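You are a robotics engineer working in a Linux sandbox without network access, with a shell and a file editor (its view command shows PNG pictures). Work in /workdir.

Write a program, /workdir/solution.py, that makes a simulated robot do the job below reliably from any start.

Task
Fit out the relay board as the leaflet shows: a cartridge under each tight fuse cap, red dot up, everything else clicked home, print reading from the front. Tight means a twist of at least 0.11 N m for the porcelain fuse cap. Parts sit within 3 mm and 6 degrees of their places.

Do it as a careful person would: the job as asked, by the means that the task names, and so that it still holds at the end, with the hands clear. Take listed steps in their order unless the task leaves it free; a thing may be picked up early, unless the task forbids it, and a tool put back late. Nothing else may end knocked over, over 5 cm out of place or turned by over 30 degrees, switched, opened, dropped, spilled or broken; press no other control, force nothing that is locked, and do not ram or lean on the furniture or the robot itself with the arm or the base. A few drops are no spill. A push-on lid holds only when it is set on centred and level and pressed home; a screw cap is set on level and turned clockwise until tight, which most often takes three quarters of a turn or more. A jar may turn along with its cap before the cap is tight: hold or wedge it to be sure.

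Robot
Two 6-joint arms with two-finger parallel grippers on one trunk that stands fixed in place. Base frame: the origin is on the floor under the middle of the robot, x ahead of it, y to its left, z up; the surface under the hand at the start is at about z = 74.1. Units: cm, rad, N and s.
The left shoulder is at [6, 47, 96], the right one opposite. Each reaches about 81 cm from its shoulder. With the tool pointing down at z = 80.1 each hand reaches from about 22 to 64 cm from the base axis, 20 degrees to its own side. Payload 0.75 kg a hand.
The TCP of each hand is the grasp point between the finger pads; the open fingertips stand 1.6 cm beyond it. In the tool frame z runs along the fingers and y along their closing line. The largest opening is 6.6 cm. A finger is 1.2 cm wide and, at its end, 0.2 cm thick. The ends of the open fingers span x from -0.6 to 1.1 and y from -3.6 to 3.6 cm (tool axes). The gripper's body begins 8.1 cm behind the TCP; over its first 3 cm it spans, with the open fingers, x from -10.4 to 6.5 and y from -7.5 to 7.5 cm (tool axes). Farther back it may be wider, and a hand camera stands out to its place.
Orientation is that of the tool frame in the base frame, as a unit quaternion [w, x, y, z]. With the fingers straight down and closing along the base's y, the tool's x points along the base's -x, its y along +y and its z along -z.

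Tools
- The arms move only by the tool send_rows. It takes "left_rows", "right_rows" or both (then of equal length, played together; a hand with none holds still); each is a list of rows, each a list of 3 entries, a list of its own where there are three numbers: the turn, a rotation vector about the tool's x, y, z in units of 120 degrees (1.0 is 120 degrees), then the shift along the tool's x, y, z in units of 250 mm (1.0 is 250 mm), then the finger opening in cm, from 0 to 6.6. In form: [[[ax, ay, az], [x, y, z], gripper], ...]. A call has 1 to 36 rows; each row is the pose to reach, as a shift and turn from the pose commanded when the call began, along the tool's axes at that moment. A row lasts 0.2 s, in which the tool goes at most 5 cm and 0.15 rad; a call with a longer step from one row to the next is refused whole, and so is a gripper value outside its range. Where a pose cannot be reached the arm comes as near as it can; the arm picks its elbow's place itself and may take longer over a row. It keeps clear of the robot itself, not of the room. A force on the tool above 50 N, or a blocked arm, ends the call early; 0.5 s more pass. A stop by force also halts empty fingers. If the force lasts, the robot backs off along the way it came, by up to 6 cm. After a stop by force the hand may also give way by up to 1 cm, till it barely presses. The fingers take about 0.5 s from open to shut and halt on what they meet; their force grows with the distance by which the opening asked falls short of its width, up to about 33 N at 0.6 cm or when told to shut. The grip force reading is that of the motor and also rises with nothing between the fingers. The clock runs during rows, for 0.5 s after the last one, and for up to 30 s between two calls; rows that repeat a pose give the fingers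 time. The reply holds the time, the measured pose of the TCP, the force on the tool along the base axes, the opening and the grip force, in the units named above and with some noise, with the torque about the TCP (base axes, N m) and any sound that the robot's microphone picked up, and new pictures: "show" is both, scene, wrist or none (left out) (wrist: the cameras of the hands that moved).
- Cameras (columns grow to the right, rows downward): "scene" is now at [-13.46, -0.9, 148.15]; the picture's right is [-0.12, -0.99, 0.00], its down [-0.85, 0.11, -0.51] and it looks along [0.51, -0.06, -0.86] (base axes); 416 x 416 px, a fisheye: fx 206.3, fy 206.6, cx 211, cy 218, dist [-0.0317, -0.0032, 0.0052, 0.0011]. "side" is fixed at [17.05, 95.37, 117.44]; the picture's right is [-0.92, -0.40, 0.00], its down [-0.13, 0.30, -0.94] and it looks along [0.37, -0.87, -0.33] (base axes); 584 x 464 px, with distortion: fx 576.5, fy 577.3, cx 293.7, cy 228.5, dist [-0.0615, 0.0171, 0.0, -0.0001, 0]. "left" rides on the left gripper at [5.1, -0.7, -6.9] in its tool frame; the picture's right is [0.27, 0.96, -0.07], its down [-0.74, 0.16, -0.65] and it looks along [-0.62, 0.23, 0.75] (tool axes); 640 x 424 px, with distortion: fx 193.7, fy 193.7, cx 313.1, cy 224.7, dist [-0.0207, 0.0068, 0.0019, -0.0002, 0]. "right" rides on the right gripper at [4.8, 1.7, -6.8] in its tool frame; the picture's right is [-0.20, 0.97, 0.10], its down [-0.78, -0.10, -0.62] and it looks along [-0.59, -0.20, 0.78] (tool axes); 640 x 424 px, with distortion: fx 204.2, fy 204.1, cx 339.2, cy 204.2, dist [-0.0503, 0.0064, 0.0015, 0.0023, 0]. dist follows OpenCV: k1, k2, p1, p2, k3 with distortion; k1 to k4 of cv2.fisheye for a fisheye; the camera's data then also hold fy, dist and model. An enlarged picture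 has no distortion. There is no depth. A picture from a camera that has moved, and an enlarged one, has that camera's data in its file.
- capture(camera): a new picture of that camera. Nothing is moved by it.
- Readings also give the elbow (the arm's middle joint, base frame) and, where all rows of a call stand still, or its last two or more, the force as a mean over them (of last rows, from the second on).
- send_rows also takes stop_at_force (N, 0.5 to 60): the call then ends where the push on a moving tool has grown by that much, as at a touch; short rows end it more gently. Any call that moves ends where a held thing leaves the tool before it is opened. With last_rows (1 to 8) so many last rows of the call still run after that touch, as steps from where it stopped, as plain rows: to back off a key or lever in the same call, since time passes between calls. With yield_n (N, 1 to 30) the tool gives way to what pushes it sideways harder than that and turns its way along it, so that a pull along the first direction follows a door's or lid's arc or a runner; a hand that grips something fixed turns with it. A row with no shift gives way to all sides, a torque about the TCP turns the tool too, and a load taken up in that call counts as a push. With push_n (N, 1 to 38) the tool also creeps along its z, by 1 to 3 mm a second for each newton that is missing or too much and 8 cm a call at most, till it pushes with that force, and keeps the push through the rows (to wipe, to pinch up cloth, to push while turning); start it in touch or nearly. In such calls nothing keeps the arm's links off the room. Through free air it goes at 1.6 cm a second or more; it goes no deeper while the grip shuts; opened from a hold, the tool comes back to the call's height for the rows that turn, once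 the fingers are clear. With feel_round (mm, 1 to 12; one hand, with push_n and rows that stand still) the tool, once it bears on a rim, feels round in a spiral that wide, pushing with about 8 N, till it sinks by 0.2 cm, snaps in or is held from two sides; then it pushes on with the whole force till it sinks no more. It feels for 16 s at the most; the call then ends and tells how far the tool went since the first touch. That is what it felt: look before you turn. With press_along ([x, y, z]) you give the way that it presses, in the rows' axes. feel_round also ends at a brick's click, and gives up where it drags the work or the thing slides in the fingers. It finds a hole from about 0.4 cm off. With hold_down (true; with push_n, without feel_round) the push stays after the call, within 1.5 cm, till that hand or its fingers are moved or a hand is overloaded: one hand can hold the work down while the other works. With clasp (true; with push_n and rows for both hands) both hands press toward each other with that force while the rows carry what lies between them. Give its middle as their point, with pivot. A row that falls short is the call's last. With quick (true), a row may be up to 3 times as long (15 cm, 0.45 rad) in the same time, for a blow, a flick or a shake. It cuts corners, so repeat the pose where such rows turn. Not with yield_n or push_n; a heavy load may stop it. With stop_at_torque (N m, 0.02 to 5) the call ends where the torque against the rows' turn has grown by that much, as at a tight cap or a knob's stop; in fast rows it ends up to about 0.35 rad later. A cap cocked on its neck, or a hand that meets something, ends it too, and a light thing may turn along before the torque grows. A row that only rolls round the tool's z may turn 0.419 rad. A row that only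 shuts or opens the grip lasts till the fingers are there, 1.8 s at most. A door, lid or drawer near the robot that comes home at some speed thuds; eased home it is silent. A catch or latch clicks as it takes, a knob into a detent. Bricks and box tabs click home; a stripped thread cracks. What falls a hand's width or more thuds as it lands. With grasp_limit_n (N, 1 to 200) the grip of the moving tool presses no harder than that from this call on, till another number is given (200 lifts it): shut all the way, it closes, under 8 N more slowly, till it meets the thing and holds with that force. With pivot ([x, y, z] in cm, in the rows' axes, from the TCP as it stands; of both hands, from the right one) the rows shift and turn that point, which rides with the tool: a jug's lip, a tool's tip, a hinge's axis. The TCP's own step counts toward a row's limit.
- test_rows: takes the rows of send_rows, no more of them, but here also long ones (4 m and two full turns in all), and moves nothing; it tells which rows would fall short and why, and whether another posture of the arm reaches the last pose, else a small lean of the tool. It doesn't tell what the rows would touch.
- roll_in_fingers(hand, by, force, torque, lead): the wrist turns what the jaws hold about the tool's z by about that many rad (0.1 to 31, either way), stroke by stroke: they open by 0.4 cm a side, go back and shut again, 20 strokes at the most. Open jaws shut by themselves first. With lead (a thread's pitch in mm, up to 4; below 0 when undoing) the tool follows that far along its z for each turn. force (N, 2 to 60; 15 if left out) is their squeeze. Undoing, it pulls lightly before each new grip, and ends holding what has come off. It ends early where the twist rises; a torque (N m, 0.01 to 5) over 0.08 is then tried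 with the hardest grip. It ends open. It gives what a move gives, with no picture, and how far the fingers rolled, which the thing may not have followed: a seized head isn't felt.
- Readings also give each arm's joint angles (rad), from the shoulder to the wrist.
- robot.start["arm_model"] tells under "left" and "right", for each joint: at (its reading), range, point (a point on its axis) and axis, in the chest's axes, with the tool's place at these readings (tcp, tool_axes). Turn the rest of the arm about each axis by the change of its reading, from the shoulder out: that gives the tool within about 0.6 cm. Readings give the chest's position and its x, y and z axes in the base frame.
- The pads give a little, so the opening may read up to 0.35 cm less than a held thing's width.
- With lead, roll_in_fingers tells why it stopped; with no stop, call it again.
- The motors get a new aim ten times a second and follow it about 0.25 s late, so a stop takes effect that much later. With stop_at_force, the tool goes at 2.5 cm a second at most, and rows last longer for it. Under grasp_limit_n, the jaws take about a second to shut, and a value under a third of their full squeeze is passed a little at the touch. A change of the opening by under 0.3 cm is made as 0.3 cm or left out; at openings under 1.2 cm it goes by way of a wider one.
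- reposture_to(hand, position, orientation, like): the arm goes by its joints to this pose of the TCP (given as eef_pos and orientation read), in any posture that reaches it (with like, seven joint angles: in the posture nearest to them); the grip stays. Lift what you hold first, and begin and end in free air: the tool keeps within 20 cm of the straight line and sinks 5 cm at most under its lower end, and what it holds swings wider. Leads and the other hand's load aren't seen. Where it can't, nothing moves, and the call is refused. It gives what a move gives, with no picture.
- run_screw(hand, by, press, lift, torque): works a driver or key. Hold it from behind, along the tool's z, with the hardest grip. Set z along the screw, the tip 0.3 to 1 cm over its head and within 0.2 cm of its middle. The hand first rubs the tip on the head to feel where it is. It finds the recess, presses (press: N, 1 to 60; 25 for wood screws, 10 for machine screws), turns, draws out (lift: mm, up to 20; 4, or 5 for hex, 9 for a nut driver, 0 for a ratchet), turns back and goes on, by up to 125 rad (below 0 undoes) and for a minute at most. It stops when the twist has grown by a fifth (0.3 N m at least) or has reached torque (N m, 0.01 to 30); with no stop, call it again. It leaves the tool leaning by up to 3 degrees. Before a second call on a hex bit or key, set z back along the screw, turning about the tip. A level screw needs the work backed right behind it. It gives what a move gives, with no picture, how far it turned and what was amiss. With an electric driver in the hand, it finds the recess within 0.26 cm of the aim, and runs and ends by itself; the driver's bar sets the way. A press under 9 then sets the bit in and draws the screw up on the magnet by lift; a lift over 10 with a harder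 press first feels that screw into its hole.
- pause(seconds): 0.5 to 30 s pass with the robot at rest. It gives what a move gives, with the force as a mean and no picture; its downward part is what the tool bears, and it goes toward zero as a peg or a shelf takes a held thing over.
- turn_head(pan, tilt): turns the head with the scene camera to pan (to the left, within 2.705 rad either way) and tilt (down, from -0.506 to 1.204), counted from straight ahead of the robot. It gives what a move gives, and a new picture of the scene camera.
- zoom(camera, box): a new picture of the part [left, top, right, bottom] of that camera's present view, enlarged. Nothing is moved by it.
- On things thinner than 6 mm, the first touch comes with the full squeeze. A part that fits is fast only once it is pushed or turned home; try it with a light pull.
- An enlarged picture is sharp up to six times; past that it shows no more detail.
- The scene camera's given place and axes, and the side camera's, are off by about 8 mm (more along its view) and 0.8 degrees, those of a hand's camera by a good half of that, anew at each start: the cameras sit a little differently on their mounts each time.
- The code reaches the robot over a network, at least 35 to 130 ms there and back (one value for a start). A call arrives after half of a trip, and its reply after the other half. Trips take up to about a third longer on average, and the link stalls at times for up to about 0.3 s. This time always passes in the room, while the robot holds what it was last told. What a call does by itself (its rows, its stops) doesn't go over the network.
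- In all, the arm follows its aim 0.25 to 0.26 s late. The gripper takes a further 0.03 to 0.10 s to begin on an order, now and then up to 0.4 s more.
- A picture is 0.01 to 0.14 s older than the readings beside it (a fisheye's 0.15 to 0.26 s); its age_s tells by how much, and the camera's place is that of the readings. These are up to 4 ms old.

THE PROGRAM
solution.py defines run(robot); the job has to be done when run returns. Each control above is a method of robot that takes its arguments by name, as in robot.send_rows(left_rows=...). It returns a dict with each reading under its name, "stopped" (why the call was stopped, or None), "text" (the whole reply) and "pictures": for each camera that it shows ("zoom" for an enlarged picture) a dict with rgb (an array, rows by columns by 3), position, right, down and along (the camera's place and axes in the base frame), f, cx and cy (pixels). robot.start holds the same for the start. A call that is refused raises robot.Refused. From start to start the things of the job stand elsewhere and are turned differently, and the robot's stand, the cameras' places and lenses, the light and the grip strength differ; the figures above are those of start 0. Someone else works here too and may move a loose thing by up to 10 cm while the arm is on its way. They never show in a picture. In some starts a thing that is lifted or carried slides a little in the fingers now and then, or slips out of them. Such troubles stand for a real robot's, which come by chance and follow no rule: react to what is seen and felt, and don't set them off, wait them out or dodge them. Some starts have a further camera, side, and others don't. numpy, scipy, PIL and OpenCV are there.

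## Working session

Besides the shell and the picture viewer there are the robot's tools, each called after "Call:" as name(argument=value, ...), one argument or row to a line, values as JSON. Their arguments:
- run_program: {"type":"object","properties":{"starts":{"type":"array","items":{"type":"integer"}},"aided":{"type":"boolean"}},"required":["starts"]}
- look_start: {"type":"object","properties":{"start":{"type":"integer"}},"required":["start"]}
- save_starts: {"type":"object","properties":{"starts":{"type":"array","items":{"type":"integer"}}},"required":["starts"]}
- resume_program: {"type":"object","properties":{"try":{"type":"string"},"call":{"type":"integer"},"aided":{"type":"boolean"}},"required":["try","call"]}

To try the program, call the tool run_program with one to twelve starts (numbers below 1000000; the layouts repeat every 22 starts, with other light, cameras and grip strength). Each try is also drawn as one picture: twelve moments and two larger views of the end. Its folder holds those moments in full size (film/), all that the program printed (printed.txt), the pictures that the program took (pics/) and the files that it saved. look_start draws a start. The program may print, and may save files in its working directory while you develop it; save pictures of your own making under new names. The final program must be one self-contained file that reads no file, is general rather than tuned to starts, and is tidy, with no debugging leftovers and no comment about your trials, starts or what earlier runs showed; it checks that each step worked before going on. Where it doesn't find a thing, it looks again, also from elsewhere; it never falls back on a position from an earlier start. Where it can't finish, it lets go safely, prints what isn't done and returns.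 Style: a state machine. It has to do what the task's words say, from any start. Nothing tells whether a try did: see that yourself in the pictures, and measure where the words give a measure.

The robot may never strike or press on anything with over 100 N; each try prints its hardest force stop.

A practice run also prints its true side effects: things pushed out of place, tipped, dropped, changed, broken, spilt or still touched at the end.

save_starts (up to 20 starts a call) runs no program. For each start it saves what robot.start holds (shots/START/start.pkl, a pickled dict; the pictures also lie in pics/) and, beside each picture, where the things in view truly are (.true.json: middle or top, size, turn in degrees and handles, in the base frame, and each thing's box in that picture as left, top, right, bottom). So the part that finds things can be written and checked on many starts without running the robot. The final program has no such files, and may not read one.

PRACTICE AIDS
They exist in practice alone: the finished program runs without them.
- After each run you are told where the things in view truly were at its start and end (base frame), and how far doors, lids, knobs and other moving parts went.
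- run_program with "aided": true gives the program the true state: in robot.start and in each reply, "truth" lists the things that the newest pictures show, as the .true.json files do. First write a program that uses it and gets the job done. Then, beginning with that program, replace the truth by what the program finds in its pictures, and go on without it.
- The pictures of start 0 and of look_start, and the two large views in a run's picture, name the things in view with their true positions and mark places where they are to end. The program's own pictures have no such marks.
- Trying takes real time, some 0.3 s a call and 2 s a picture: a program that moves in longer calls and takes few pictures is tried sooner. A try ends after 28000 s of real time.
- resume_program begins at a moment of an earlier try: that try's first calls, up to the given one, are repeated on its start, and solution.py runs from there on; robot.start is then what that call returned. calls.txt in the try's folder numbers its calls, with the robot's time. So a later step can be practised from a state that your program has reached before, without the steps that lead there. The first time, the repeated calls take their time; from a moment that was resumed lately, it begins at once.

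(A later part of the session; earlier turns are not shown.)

```bash
cd /workdir; cat > tmp/ov.py <<'E'
import json,pickle,cv2,numpy as np,sys,os
ims=[]
ab={'auxiliary contact block':'aux','blue plug-in relay':'B','orange plug-in relay':'O','duct cover':'duct','fuse cartridge':'ca','green terminal block':'gT','orange terminal block':'oT','plug-in timer':'T','porcelain fuse cap':'cap'}
for s in range(22):
    st=pickle.load(open(f'shots/{s}/start.pkl','rb'))
    th={}
    for c in st['pictures']:
        for t in json.load(open(f'shots/{s}/pics/000_{c}.true.json'))['things']:
            th[(t['name'],tuple(t.get('centre',t.get('top',[0]))))]=t
    if s>7:
      print('==',s,len(st['pictures']),[t['size'][0] for t in th.values() if 'duct' in t['name']],end=' ')
      for k in sorted(th): 
        t=th[k]; print(ab.get(t['name'],t['name']),'%d,%d@%d'%(t['centre'][0],t['centre'][1],t['yaw']),'TILT' if t['tilt'] else '',end=';')
      print()
    ims.append(cv2.resize(st['pictures']['scene']['rgb'][80:260,40:340],None,fx=1.6,fy=1.6,interpolation=cv2.INTER_CUBIC))
ims+= [ims[0]*0]*2
cv2.imwrite('tmp/m.png',np.vstack([np.hstack(ims[i:i+4]) for i in range(0,24,4)])[...,::-1])
E
python3 tmp/ov.py
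```

```text
== 8 4 [14.1] aux 47,-17@-98 ;B 34,21@-107 ;B 56,41@168 ;duct 56,-32@-91 ;ca 45,38@-123 ;ca 50,19@-60 ;ca 56,19@-103 ;gT 46,24@22 ;O 48,-27@69 ;O 48,29@-84 ;oT 32,16@12 ;T 32,-8@-84 ;T 37,27@-1 ;cap 62,26@-78 ;cap 63,19@-83 ;cap 68,36@-33 ;
== 9 4 [14.7] aux 50,-10@-100 ;B 37,28@-127 ;B 42,37@-107 ;duct 61,-17@-60 ;ca 44,32@-86 ;ca 50,46@-107 ;ca 54,32@-71 ;gT 45,43@-109 ;O 37,37@-111 ;O 49,29@-110 ;oT 29,30@-103 ;T 31,0@-78 ;T 46,-22@-99 ;cap 60,33@-116 ;cap 61,48@-15 ;cap 67,38@-10 ;
== 10 4 [13.1] aux 42,-18@-57 ;B 44,19@-111 ;B 55,22@-66 ;duct 58,-27@-86 ;ca 45,25@-132 ;ca 50,22@-75 ;ca 54,27@-60 ;gT 49,36@-52 ;O 34,11@-28 ;O 36,26@-61 ;oT 30,34@-106 ;T 32,-22@-137 ;T 33,-11@-67 ;cap 64,31@-34 ;cap 66,22@-95 ;cap 67,39@-19 ;
== 11 4 [14.3] aux 46,30@-111 ;B 36,25@39 ;B 51,38@-93 ;duct 45,-21@-70 ;ca 49,44@-110 ;ca 53,32@-63 ;ca 58,37@-68 ;gT 49,-8@-26 ;O 41,31@133 ;O 60,30@12 ;oT 45,40@66 ;T 31,-3@-63 ;T 38,-11@-90 ;cap 64,38@-44 ;cap 65,26@-117 ;cap 70,44@-54 ;
== 12 4 [14.1] aux 42,-16@-84 ;B 30,24@-71 ;B 33,42@31 ;duct 57,-17@-53 ;ca 41,38@-36 ;ca 45,28@-119 ;ca 49,46@-137 ;gT 37,31@13 ;O 40,27@-101 ;O 49,32@84 ;oT 39,48@-83 ;T 33,-6@-104 ;T 43,-23@-73 ;cap 58,29@-69 ;cap 59,36@-12 ;cap 67,39@-58 ;
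== 13 4 [13.9] aux 46,-15@-93 ;B 45,33@-70 ;B 46,28@-83 ;duct 58,-22@-62 ;ca 47,46@-72 ;ca 50,37@-132 ;ca 51,29@-95 ;gT 31,43@76 ;O 32,-5@115 ;O 36,26@122 ;oT 35,33@85 ;T 28,29@-64 ;T 41,-24@-80 ;cap 58,41@15 ;cap 58,28@-76 ;cap 58,35@-31 ;
== 14 4 [14.2] aux 49,-13@-104 ;B 33,16@-83 ;B 40,29@-72 ;duct 56,-19@-103 ;ca 51,43@-57 ;ca 55,33@-107 ;ca 57,25@-82 ;gT 46,34@-46 ;O 34,28@-113 ;O 47,26@-110 ;oT 29,35@-53 ;T 32,-8@-104 ;T 40,-14@-105 ;cap 62,27@-70 ;cap 66,34@-74 ;cap 71,39@23 ;
== 15 4 [13.6] aux 51,-13@-65 ;B 35,27@-65 ;B 44,32@-114 ;duct 59,-18@-96 ;ca 52,31@-87 ;ca 53,36@-92 ;ca 64,39@-129 ;gT 45,46@88 ;O 39,32@-94 ;O 44,-14@131 ;oT 25,38@109 ;T 31,20@64 ;T 31,-14@-115 ;cap 57,50@10 ;cap 59,35@-33 ;cap 65,33@-89 ;
== 16 4 [13.2] aux 39,-18@-55 ;B 36,25@85 ;B 39,18@-62 ;duct 49,-23@-61 ;ca 49,32@-98 ;ca 49,23@-118 ;ca 54,36@-99 ;gT 37,33@62 ;O 29,-13@-91 ;O 45,26@-98 ;oT 30,35@86 ;T 33,12@73 ;T 38,-31@-70 ;cap 59,20@-50 ;cap 61,29@-70 ;cap 69,37@-28 ;
== 17 4 [13.8] aux 51,-16@-94 ;B 37,21@76 ;B 43,29@120 ;duct 59,-24@-69 ;ca 48,23@-101 ;ca 48,30@-56 ;ca 52,24@-79 ;gT 42,38@-75 ;O 32,16@-83 ;O 35,36@178 ;oT 47,35@-3 ;T 35,-11@-81 ;T 41,-17@-109 ;cap 60,41@6 ;cap 61,34@-49 ;cap 61,26@-84 ;
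== 18 4 [15.3] aux 51,-19@-117 ;B 43,35@-34 ;B 48,34@-64 ;duct 58,-25@-103 ;ca 58,28@-91 ;ca 60,41@-78 ;ca 64,35@-88 ;gT 38,25@7 ;O 42,31@-84 ;O 48,27@-76 ;oT 36,30@78 ;T 40,-25@-84 ;T 41,-16@-101 ;cap 63,25@-97 ;cap 65,43@14 ;cap 72,33@-9 ;
== 19 4 [14.8] aux 50,-11@-59 ;B 32,31@-47 ;B 35,35@-97 ;duct 58,-15@-70 ;ca 45,40@-73 ;ca 50,40@-81 ;ca 57,34@-106 ;gT 37,46@-65 ;O 40,37@-82 ;O 48,33@-85 ;oT 53,44@-81 ;T 37,-13@-93 ;T 40,-26@-104 ;cap 58,50@7 ;cap 61,39@-32 ;cap 62,32@-70 ;
== 20 4 [14.9] aux 47,-22@-143 ;B 33,15@-80 ;B 45,29@-93 ;duct 56,-31@-100 ;ca 55,28@-107 ;ca 56,18@-79 ;ca 58,36@-81 ;gT 45,36@-84 ;O 39,23@-124 ;O 51,19@-78 ;oT 48,23@-72 ;T 27,-16@-122 ;T 37,-29@-76 ;cap 61,21@-85 ;cap 68,25@-45 ;cap 73,32@-52 ;
== 21 4 [13.9] aux 49,-15@-95 ;B 31,17@-43 ;B 48,30@-120 ;duct 58,-16@-76 ;ca 41,35@-115 ;ca 54,32@-118 ;ca 55,41@-85 ;gT 26,35@-63 ;O 33,38@-127 ;O 33,25@-81 ;oT 48,37@-87 ;T 30,-19@-96 ;T 33,-2@-32 ;cap 59,44@1 ;cap 61,35@-44 ;cap 61,30@-54 ;
```

View /workdir/tmp/m.png

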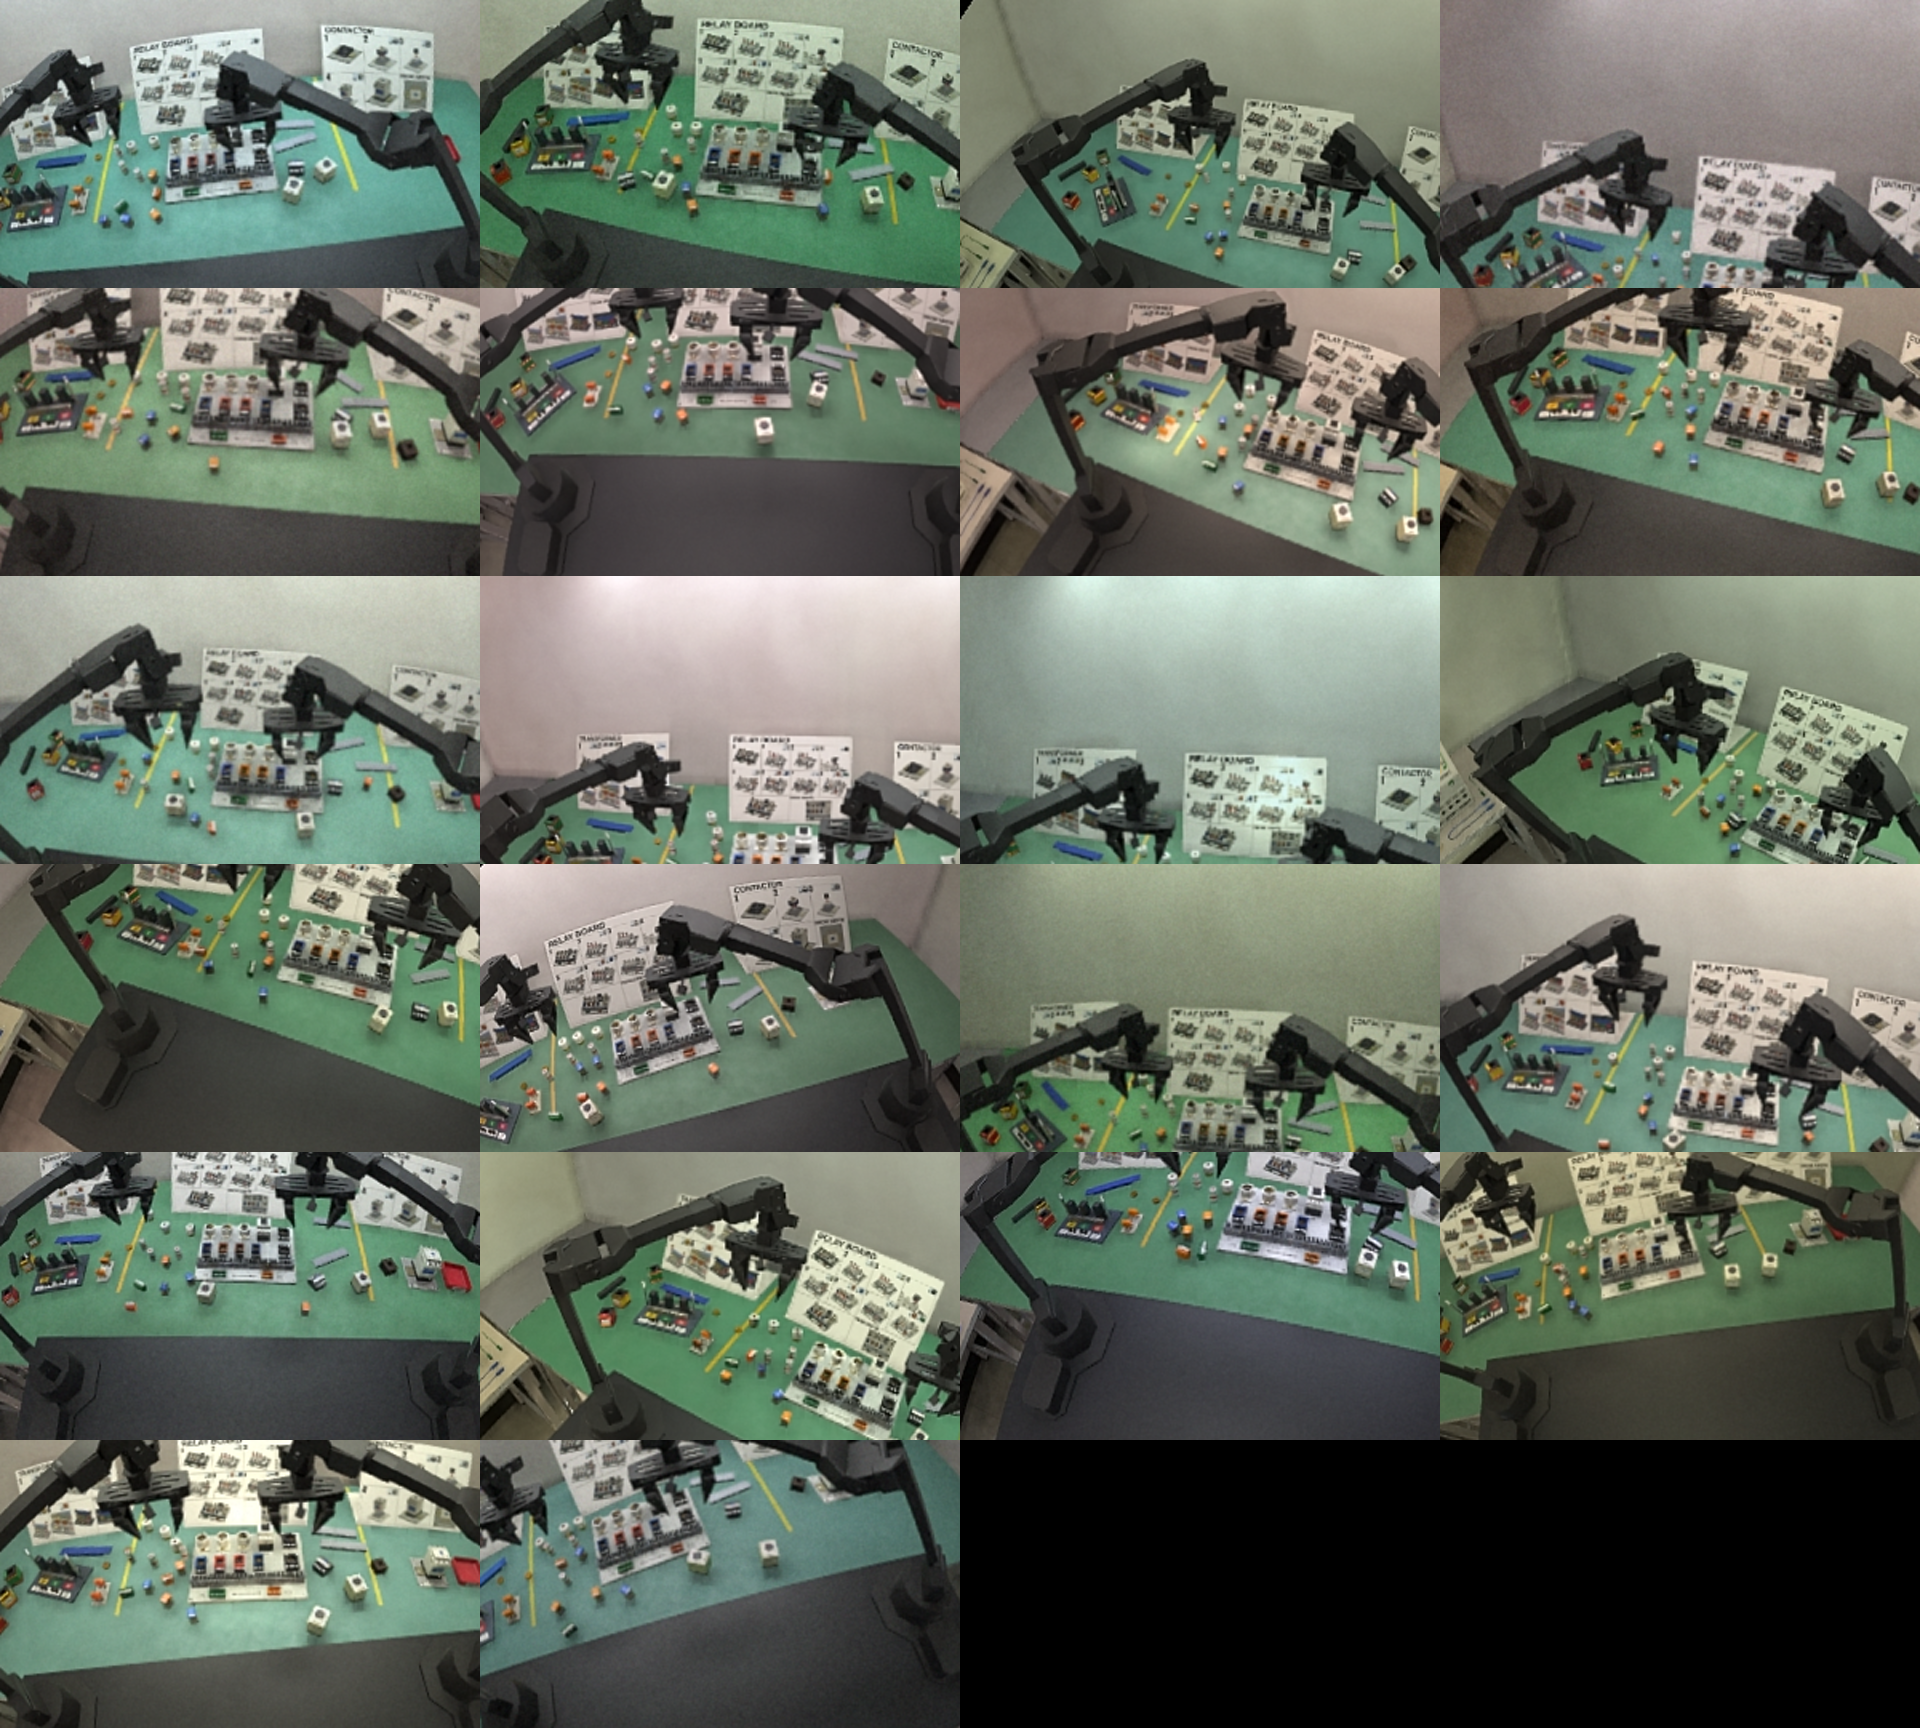

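```bash
cd /workdir; cat > solution.py <<'E'
import numpy as np, pickle, time
def run(robot):
    print(robot.start.get('truth'))
    t=time.time()
    r=robot.zoom(camera='side',box=[20,90,260,330]); print(time.time()-t, {k:(v if k!='rgb' else v.shape) for k,v in r['pictures']['zoom'].items()}, r['text'])
    r=robot.zoom(camera='side',box=[190,200,400,350])
    r=robot.send_rows(right_rows=[[[0,0,0],[0.02*i,-0.1*i,0],6.6] for i in range(1,11)],show='both')
    print(r['text'])
    r=robot.turn_head(pan=0.05,tilt=0.75)
    print(r['text'])
    r=robot.zoom(camera='scene',box=[160,150,260,230])
    r=robot.zoom(camera='scene',box=[160,210,260,280])
    print(r.get('truth'))
    print([a for a in dir(robot) if not a.startswith('_')])
E
```

```text
(no output)
```

Call:
run_program(
  starts=[0],
  aided=true,
)

```text
start 0: the program ran to its end; ended at 4 s after 6 calls; force stops 0; side effects: none; picture: runs/004_start0/film.png
truly, at the start (base frame, cm): fuse cartridge middle [49.7, 31.5, 76.6], turned -73.0 degrees; fuse cartridge middle [53.9, 37.4, 76.6], turned -49.0 degrees; fuse cartridge middle [61.7, 40.8, 76.6], turned -74.0 degrees; porcelain fuse cap middle [63.2, 28.1, 76.1], turned -111.0 degrees; porcelain fuse cap middle [62.6, 36.0, 76.1], turned -44.0 degrees; porcelain fuse cap middle [71.0, 44.4, 76.1], turned 8.0 degrees; blue plug-in relay middle [34.2, 33.4, 76.1], turned 161.0 degrees; orange plug-in relay middle [34.6, 24.7, 76.1], turned 131.0 degrees; orange plug-in relay middle [48.6, 26.8, 76.1], turned -108.0 degrees; blue plug-in relay middle [35.0, 40.8, 76.1], turned 3.0 degrees; plug-in timer middle [37.0, -12.6, 77.4], turned -120.0 degrees; plug-in timer middle [42.8, -22.4, 77.4], turned -146.0 degrees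; auxiliary contact block middle [46.6, -14.9, 75.9], turned -91.0 degrees; green terminal block middle [39.7, 36.3, 75.6], turned 134.0 degrees; orange terminal block middle [42.5, 25.3, 75.6], turned 172.0 degrees; duct cover middle [57.5, -16.5, 74.7], turned -71.0 degrees
truly, at the end (base frame, cm): fuse cartridge middle [49.7, 31.5, 76.6], turned -73.0 degrees; fuse cartridge middle [53.9, 37.4, 76.6], turned -49.0 degrees; fuse cartridge middle [61.7, 40.8, 76.6], turned -74.0 degrees; porcelain fuse cap middle [63.2, 28.1, 76.1], turned -111.0 degrees; porcelain fuse cap middle [62.6, 36.0, 76.1], turned -44.0 degrees; porcelain fuse cap middle [71.0, 44.4, 76.1], turned 8.0 degrees; blue plug-in relay middle [34.2, 33.4, 76.1], turned 161.0 degrees; orange plug-in relay middle [34.6, 24.7, 76.1], turned 131.0 degrees; orange plug-in relay middle [48.6, 26.8, 76.1], turned -108.0 degrees; blue plug-in relay middle [35.0, 40.8, 76.1], turned 3.0 degrees; plug-in timer middle [37.0, -12.6, 77.4], turned -120.0 degrees; plug-in timer middle [42.8, -22.4, 77.4], turned -146.0 degrees; auxiliary contact block middle [46.6, -14.9, 75.9], turned -91.0 degrees; green terminal block middle [39.7, 36.3, 75.6], turned 134.0 degrees; orange terminal block middle [42.5, 25.3, 75.6], turned 172.0 degrees; duct cover middle [57.5, -16.5, 74.7], turned -71.0 degrees
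er_force: 0.0
right_joint angles: [0.696, -0.086, 0.0, 1.916, 0.003, 1.33, 0.689]
right_elbow: [8.61, -44.79, 126.39]
chest position: [-0.0, -0.01, 96.01]
chest axes: [[1.0, 0.0, 0.0], [0.0, 1.0, 0.0], [0.0, 0.0, 1.0]]
head pan, tilt: [0.051, 0.75]
[{'name': 'fuse cartridge', 'centre': [49.7, 31.5, 76.6], 'size': [2.1, 2.1, 5.0], 'yaw': -73.0, 'tilt': 0, 'foot_top_z': [74.1, 79.1]}, {'name': 'fuse cartridge', 'centre': [53.9, 37.4, 76.6], 'size': [2.1, 2.1, 5.0], 'yaw': -49.0, 'tilt': 0, 'foot_top_z': [74.1, 79.1]}, {'name': 'fuse cartridge', 'centre': [61.7, 40.8, 76.6], 'size': [2.1, 2.1, 5.0], 'yaw': -74.0, 'tilt': 0, 'foot_top_z': [74.1, 79.1]}, {'name': 'porcelain fuse cap', 'centre': [63.2, 28.1, 76.1], 'size': [3.4, 3.4, 4.1], 'yaw': -111.0, 'tilt': 0, 'foot_top_z': [74.1, 78.2]}, {'name': 'porcelain fuse cap', 'centre': [62.6, 36.0, 76.1], 'size': [3.4, 3.4, 4.1], 'yaw': -44.0, 'tilt': 0, 'foot_top_z': [74.1, 78.2]}, {'name': 'porcelain fuse cap', 'centre': [71.0, 44.4, 76.1], 'size': [3.4, 3.4, 4.1], 'yaw': 8.0, 'tilt': 0, 'foot_top_z': [74.1, 78.2]}, {'name': 'blue plug-in relay', 'centre': [34.2, 33.4, 76.1], 'size': [2.1, 2.7, 4.1], 'yaw': 161.0, 'tilt': 0, 'foot_top_z': [74.1, 78.2]}, {'name': 'orange plug-in relay', 'centre': [34.6, 24.7, 76.1], 'size': [2.1, 2.7, 4.1], 'yaw': 131.0, 'tilt': 0, 'foot_top_z': [74.1, 78.2]}, {'name': 'orange plug-in relay', 'centre': [48.6, 26.8, 76.1], 'size': [2.1, 2.7, 4.1], 'yaw': -108.0, 'tilt': 0, 'foot_top_z': [74.1, 78.2]}, {'name': 'blue plug-in relay', 'centre': [35.0, 40.8, 76.1], 'size': [2.1, 2.7, 4.1], 'yaw': 3.0, 'tilt': 0, 'foot_top_z': [74.1, 78.2]}, {'name': 'plug-in timer', 'centre': [37.0, -12.6, 77.4], 'size': [4.0, 5.0, 6.7], 'yaw': -120.0, 'tilt': 0, 'foot_top_z': [74.1, 80.8]}, {'name': 'plug-in timer',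 'centre': [42.8, -22.4, 77.4], 'size': [4.0, 5.0, 6.7], 'yaw': -146.0, 'tilt': 0, 'foot_top_z': [74.1, 80.8]}, {'name': 'auxiliary contact block', 'centre': [46.6, -14.9, 75.9], 'size': [4.4, 4.6, 3.6], 'yaw': -91.0, 'tilt': 0, 'foot_top_z': [74.1, 77.7]}, {'name': 'green terminal block', 'centre': [39.7, 36.3, 75.6], 'size': [4.1, 1.8, 3.0], 'yaw': 134.0, 'tilt': 0, 'foot_top_z': [74.1, 77.1]}, {'name': 'orange terminal block', 'centre': [42.5, 25.3, 75.6], 'size': [3.1, 1.8, 3.0], 'yaw': 172.0, 'tilt': 0, 'foot_top_z': [74.1, 77.1]}, {'name': 'duct cover', 'centre': [57.5, -16.5, 74.7], 'size': [14.3, 3.1, 1.2], 'yaw': -71.0, 'tilt': 0, 'foot_top_z': [74.1, 75.3]}]
['Refused', 'start']
```

```bash
cd /workdir; ls -R runs/004_start0; cat runs/004_start0/calls.txt; cut -c1-600 runs/004_start0/printed.txt | head -60; cat runs/004_start0/pics/001*.json
```

```text
runs/004_start0:
calls.txt
film
film.png
pics
printed.txt
solution.py

runs/004_start0/film:
00_0s.png
01_0s.png
02_3s.png
03_3s.png
04_3s.png
05_3s.png
06_4s.png
07_4s.png
08_4s.png
09_4s.png
10_4s.png
11_4s.png

runs/004_start0/pics:
000_left.json
000_left.png
000_right.json
000_right.png
000_scene.json
000_scene.png
000_side.json
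000_side.png
001_zoom.json
001_zoom.png
002_zoom.json
002_zoom.png
003_right.json
003_right.png
003_scene.json
003_scene.png
004_scene.json
004_scene.png
005_zoom.json
005_zoom.png
006_zoom.json
006_zoom.png
1 0.1 s zoom
2 0.1 s zoom
3 2.7 s send_rows
4 3.9 s turn_head
5 4.0 s zoom
6 4.0 s zoom
[{'name': 'fuse cartridge', 'centre': [49.7, 31.5, 76.6], 'size': [2.1, 2.1, 5.0], 'yaw': -73.0, 'tilt': 0, 'foot_top_z': [74.1, 79.1]}, {'name': 'fuse cartridge', 'centre': [53.9, 37.4, 76.6], 'size': [2.1, 2.1, 5.0], 'yaw': -49.0, 'tilt': 0, 'foot_top_z': [74.1, 79.1]}, {'name': 'fuse cartridge', 'centre': [61.7, 40.8, 76.6], 'size': [2.1, 2.1, 5.0], 'yaw': -74.0, 'tilt': 0, 'foot_top_z': [74.1, 79.1]}, {'name': 'porcelain fuse cap', 'centre': [63.2, 28.1, 76.1], 'size': [3.4, 3.4, 4.1], 'yaw': -111.0, 'tilt': 0, 'foot_top_z': [74.1, 78.2]}, {'name': 'porcelain fuse cap', 'centre': [62.6, 36
0.5474042892456055 {'position': array([ 17.05,  95.37, 117.44]), 'right': array([-0.9184, -0.3957,  0.    ]), 'down': array([-0.131 ,  0.3039, -0.9436]), 'along': array([ 0.3734, -0.8666, -0.331 ]), 'f': 1093.9, 'cx': 583.1, 'cy': 266.6, 'age_s': 0.027, 'rgb': (462, 584, 3)} 1.90 times; it has an f, cx and cy of its own
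clock: 2.7
left_eef_pos: [37.16, 29.09, 105.66]
left_orientation: [-0.008, 0.002, 1.0, 0.003]
left_wrist_force: [1.1, -0.6, -0.4]
left_torque: [-0.01, -0.01, -0.04]
left_grip_width: 6.6
left_finger_force: 0.0
left_joint angles: [0.52, 0.01, 0.0, 1.571, 0.002, 1.578, 0.517]
left_elbow: [11.39, 43.89, 125.9]
right_eef_pos: [30.49, -26.36, 98.72]
right_orientation: [-0.009, -0.003, 1.0, -0.005]
right_wrist_force: [2.8, 1.2, 0.0]
right_torque: [-0.03, 0.04, 0.0]
right_grip_width: 6.6
right_finger_force: 0.1
right_joint angles: [0.696, -0.084, 0.0, 1.915, 0.003, 1.33, 0.689]
right_elbow: [8.61, -44.79, 126.39]
right joints allow a turn about the tool's z of: [2.269, -3.665]
chest position: [-0.0, -0.01, 96.01]
chest axes: [[1.0, 0.0, 0.0], [0.0, 1.0, 0.0], [0.0, 0.0, 1.0]]
head pan, tilt: [-0.126, 1.033]
clock: 3.9
left_eef_pos: [37.16, 29.09, 105.66]
left_orientation: [-0.008, 0.002, 1.0, 0.003]
left_wrist_force: [0.3, -0.3, -0.3]
left_torque: [0.02, -0.02, -0.03]
left_grip_width: 6.6
left_finger_force: 0.0
left_joint angles: [0.52, 0.01, 0.0, 1.571, 0.002, 1.578, 0.517]
left_elbow: [11.39, 43.89, 125.9]
right_eef_pos: [30.45, -26.4, 98.7]
right_orientation: [-0.009, -0.004, 1.0, -0.005]
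right_wrist_force: [2.5, 1.9, 0.6]
right_torque: [-0.03, 0.1, -0.02]
right_grip_width: 6.6
right_finger_force: 0.0
right_joint angles: [0.696, -0.086, 0.0, 1.916, 0.003, 1.33, 0.689]
right_elbow: [8.61, -44.79, 126.39]
chest position: [-0.0, -0.01, 96.01]
chest axes: [[1.0, 0.0, 0.0], [0.0, 1.0, 0.0], [0.0, 0.0, 1.0]]
head pan, tilt: [0.051, 0.75]
[{'name': 'fuse cartridge', 'centre': [49.7, 31.5, 76.6], 'size': [2.1, 2.1, 5.0], 'yaw': -73.0, 'tilt': 0, 'foot_top_z': [74.1, 79.1]}, {'name': 'fuse cartridge', 'centre': [53.9, 37.4, 76.6], 'size': [2.1, 2.1, 5.0], 'yaw': -49.0, 'tilt': 0, 'foot_top_z': [74.1, 79.1]}, {'name': 'fuse cartridge', 'centre': [61.7, 40.8, 76.6], 'size': [2.1, 2.1, 5.0], 'yaw': -74.0, 'tilt': 0, 'foot_top_z': [74.1, 79.1]}, {'name': 'porcelain fuse cap', 'centre': [63.2, 28.1, 76.1], 'size': [3.4, 3.4, 4.1], 'yaw': -111.0, 'tilt': 0, 'foot_top_z': [74.1, 78.2]}, {'name': 'porcelain fuse cap', 'centre': [62.6, 36
['Refused', 'start']
{"position": [17.05, 95.37, 117.44], "right": [-0.9184, -0.3957, 0.0], "down": [-0.131, 0.3039, -0.9436], "along": [0.3734, -0.8666, -0.331], "f": 1093.9, "cx": 583.1, "cy": 266.6, "age_s": 0.027}
```

View /workdir/runs/004_start0/film.png

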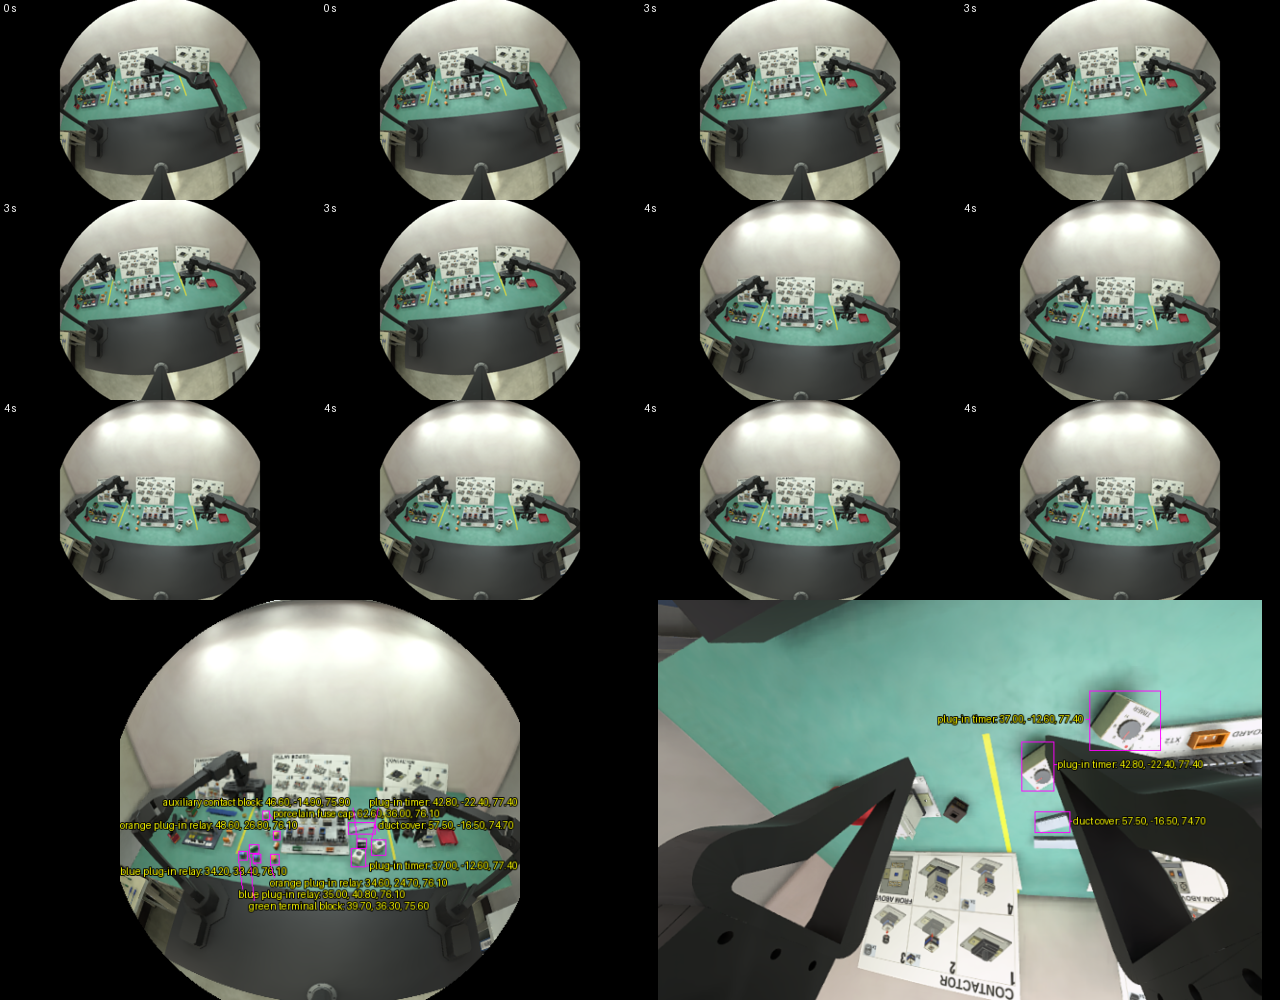

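```bash
cd /workdir; cat > tmp/mont.py <<'E'
import cv2,sys,numpy as np
# mont.py out cols scale files...
out,cols,sc=sys.argv[1],int(sys.argv[2]),float(sys.argv[3])
ims=[cv2.imread(f) for f in sys.argv[4:]]
ims=[cv2.resize(i,None,fx=sc,fy=sc,interpolation=cv2.INTER_CUBIC if sc>1 else cv2.INTER_AREA) for i in ims]
h=max(i.shape[0] for i in ims);w=max(i.shape[1] for i in ims)
M=np.zeros((h*((len(ims)+cols-1)//cols),w*cols,3),np.uint8)
for k,(i,f) in enumerate(zip(ims,sys.argv[4:])):
    cv2.putText(i,f.split('/')[-1][:-4],(2,12),0,0.45,(0,255,255),1)
    M[k//cols*h:k//cols*h+i.shape[0],k%cols*w:k%cols*w+i.shape[1]]=i
cv2.imwrite(out,M)
E
python3 tmp/mont.py tmp/m.png 2 1.5 runs/004_start0/pics/00[1256]_zoom.png
```

```text
(no output)
```

View /workdir/tmp/m.png

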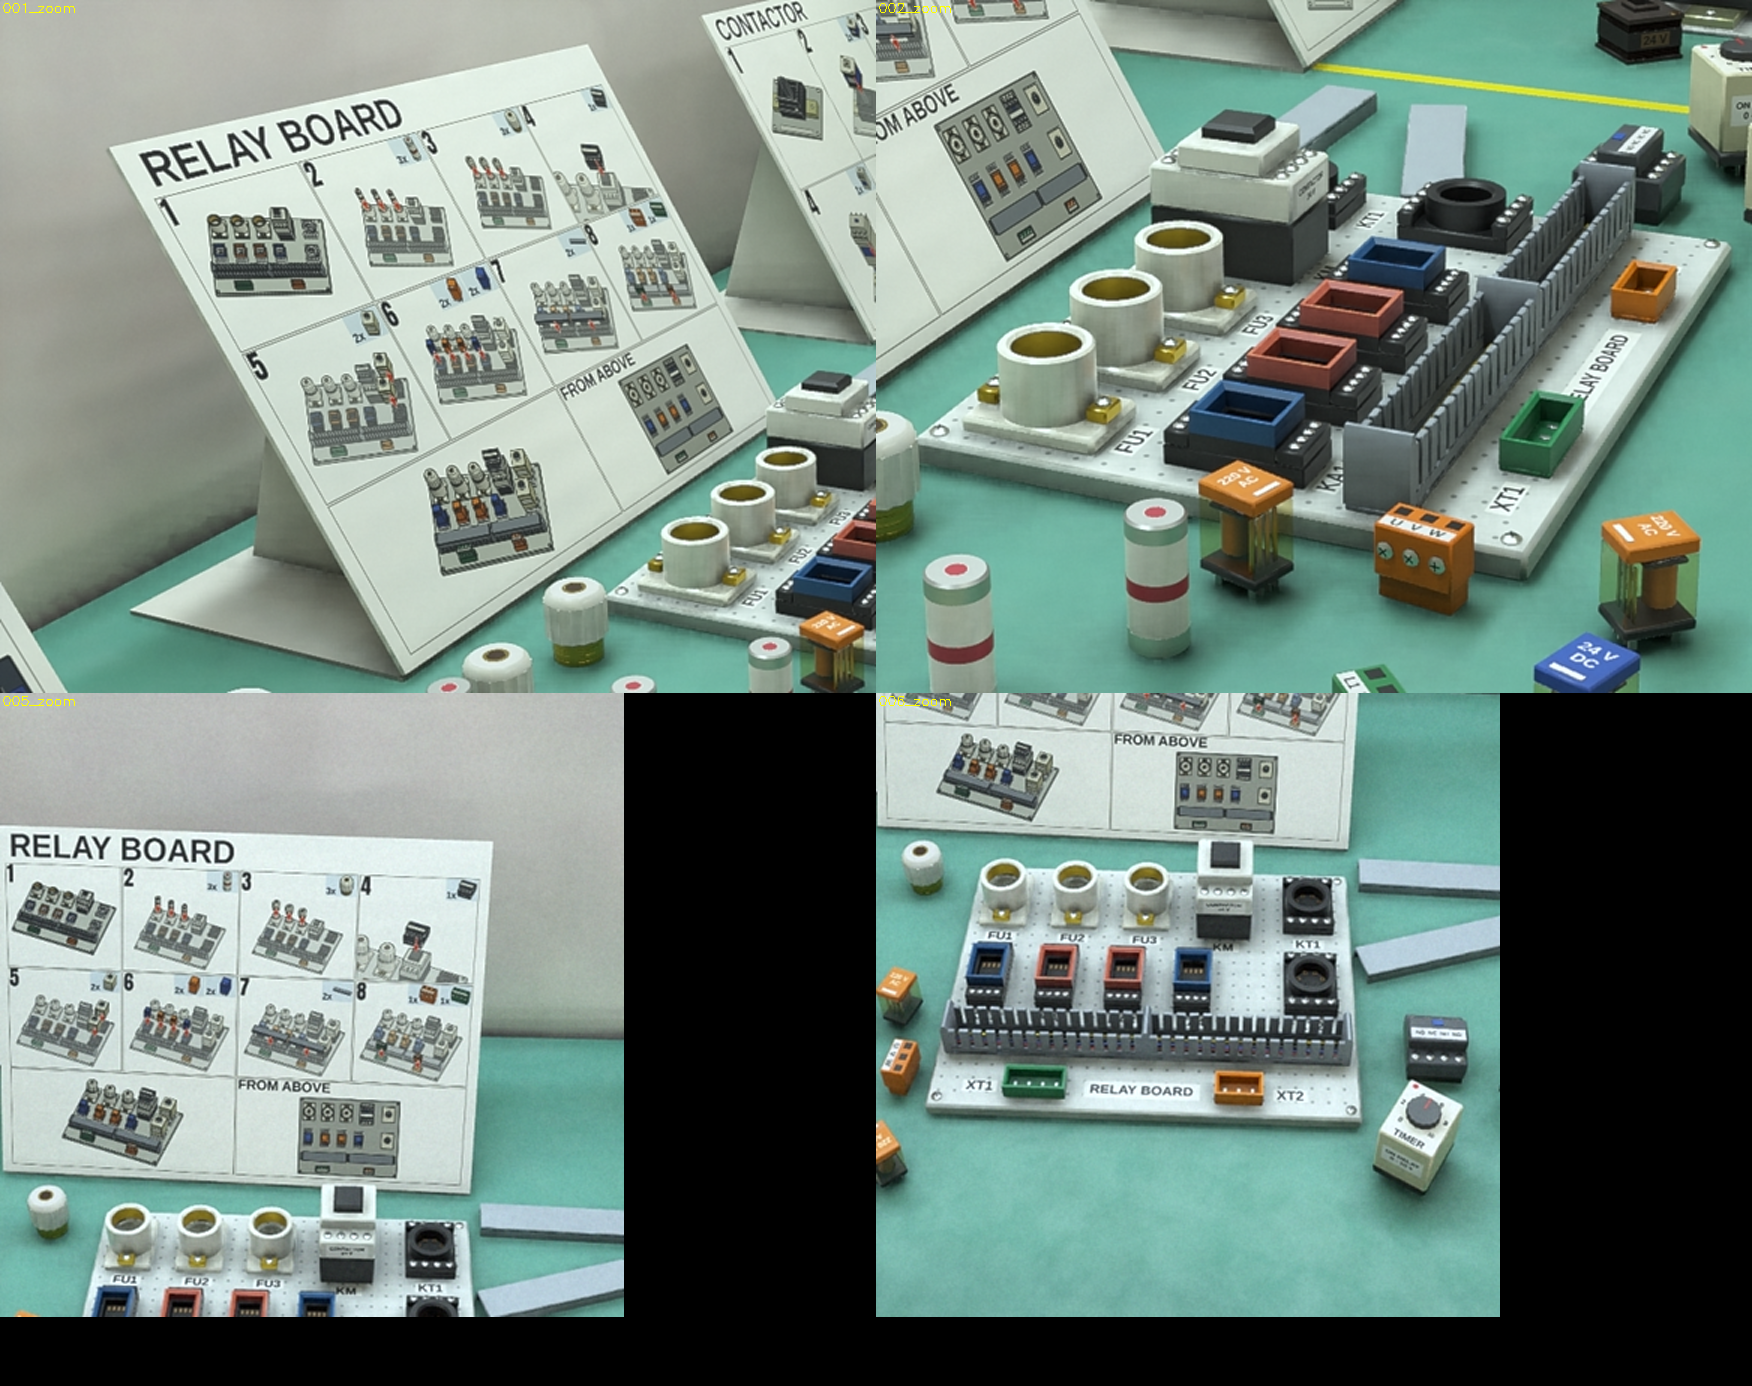

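```bash
mkdir -p /workdir/dev; cd /workdir; cat > dev/base0.py <<'E'
import numpy as np, pickle, time, cv2
from scipy.spatial.transform import Rotation as Rot, Slerp
DOWN=np.diag([-1.,1.,-1.])
def Rz(a): return Rot.from_rotvec([0,0,a]).as_matrix()
def Ry(a): return Rot.from_rotvec([0,a,0]).as_matrix()
def Rx(a): return Rot.from_rotvec([a,0,0]).as_matrix()
def tool(yaw,tilt=0.): return Rz(np.radians(yaw))@Ry(-np.radians(tilt))@DOWN
def q2R(q): return Rot.from_quat([q[1],q[2],q[3],q[0]]).as_matrix()
LOG=[]
class Arm:
    def __init__(s,robot,h):
        s.robot=robot;s.h=h;s.upd(robot.start);s.cp=s.p.copy();s.cR=s.R.copy();s.g=robot.start[h+'_grip_width']
    def upd(s,r):
        s.r=r;s.p=np.array(r[s.h+'_eef_pos']);s.R=q2R(r[s.h+'_orientation']);s.F=np.array(r[s.h+'_wrist_force']);s.q=np.array(r[s.h+'_joint angles']);s.T=np.array(r[s.h+'_torque'])
    def go(s,p=None,R=None,g=None,v=3.,w=0.12,hold=0,**k):
        p=s.cp if p is None else np.array(p,float);R=s.cR if R is None else R;g=s.g if g is None else g
        while True:
            d=s.cR.T@(p-s.cp);rv=Rot.from_matrix(s.cR.T@R).as_rotvec()
            n=max(1,int(np.ceil(max(np.linalg.norm(d)/v,np.linalg.norm(rv)/w))))
            m=min(n,36-hold)
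            rows=[[list(rv*i/n/np.radians(120)),list(d*i/n/25),g] for i in range(1,m+1)]
            rows+=[rows[-1]]*hold
            r=s.robot.send_rows(**{s.h+'_rows':rows},**k);s.upd(r)
            s.cp=s.cp+s.cR@d*m/n;s.cR=s.cR@Rot.from_rotvec(rv*m/n).as_matrix();s.g=g
            LOG.append(dict(h=s.h,cp=s.cp.copy(),cR=s.cR.copy(),r={a:b for a,b in r.items() if a!='pictures'}))
            if m==n or r['stopped']: return r
def proj(c,P):
    P=np.atleast_2d(P)-c['position'];X=np.stack([P@c['right'],P@c['down'],P@c['along']],1)
    K=np.array([[c['f'],0,c['cx']],[0,c.get('fy',c['f']),c['cy']],[0,0,1]])
    if c.get('model')=='fisheye': return cv2.fisheye.projectPoints(X[None],np.zeros(3),np.zeros(3),K,np.array(c['dist']))[0][0]
    return cv2.projectPoints(X,np.zeros(3),np.zeros(3),K,np.array(c.get('dist',np.zeros(5))))[0][:,0]
def zoom_at(robot,name,c,P,k):
    u,v=proj(c,P)[0];h,w=c['rgb'].shape[:2];a,b=w/k/2,h/k/2
    u=np.clip(u,a,w-a);v=np.clip(v,b,h-b)
    return robot.zoom(camera=name,box=[float(u-a),float(v-b),float(u+a),float(v+b)])
E
cat dev/base0.py > solution.py; cat >> solution.py <<'E'
def run(robot):
    t=time.time()
    L=Arm(robot,'left');R=Arm(robot,'right')
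    L.go([28,62,106],tool(25));R.go([28,-58,106],tool(-25))
    r=robot.turn_head(pan=0.12,tilt=0.85);c=r['pictures']['scene']
    print(zoom_at(robot,'scene',c,[80,7,90],3.5)['text'])
    T=[]
    for x in (62,38):
        for y in (42,24,6,-12,-30):
            z=zoom_at(robot,'scene',c,[x,y,76],6);T.append(z.get('truth'))
    print(z['text'],time.time()-t)
    pickle.dump((T,LOG),open('log.pkl','wb'))
E
```

```text
(no output)
```

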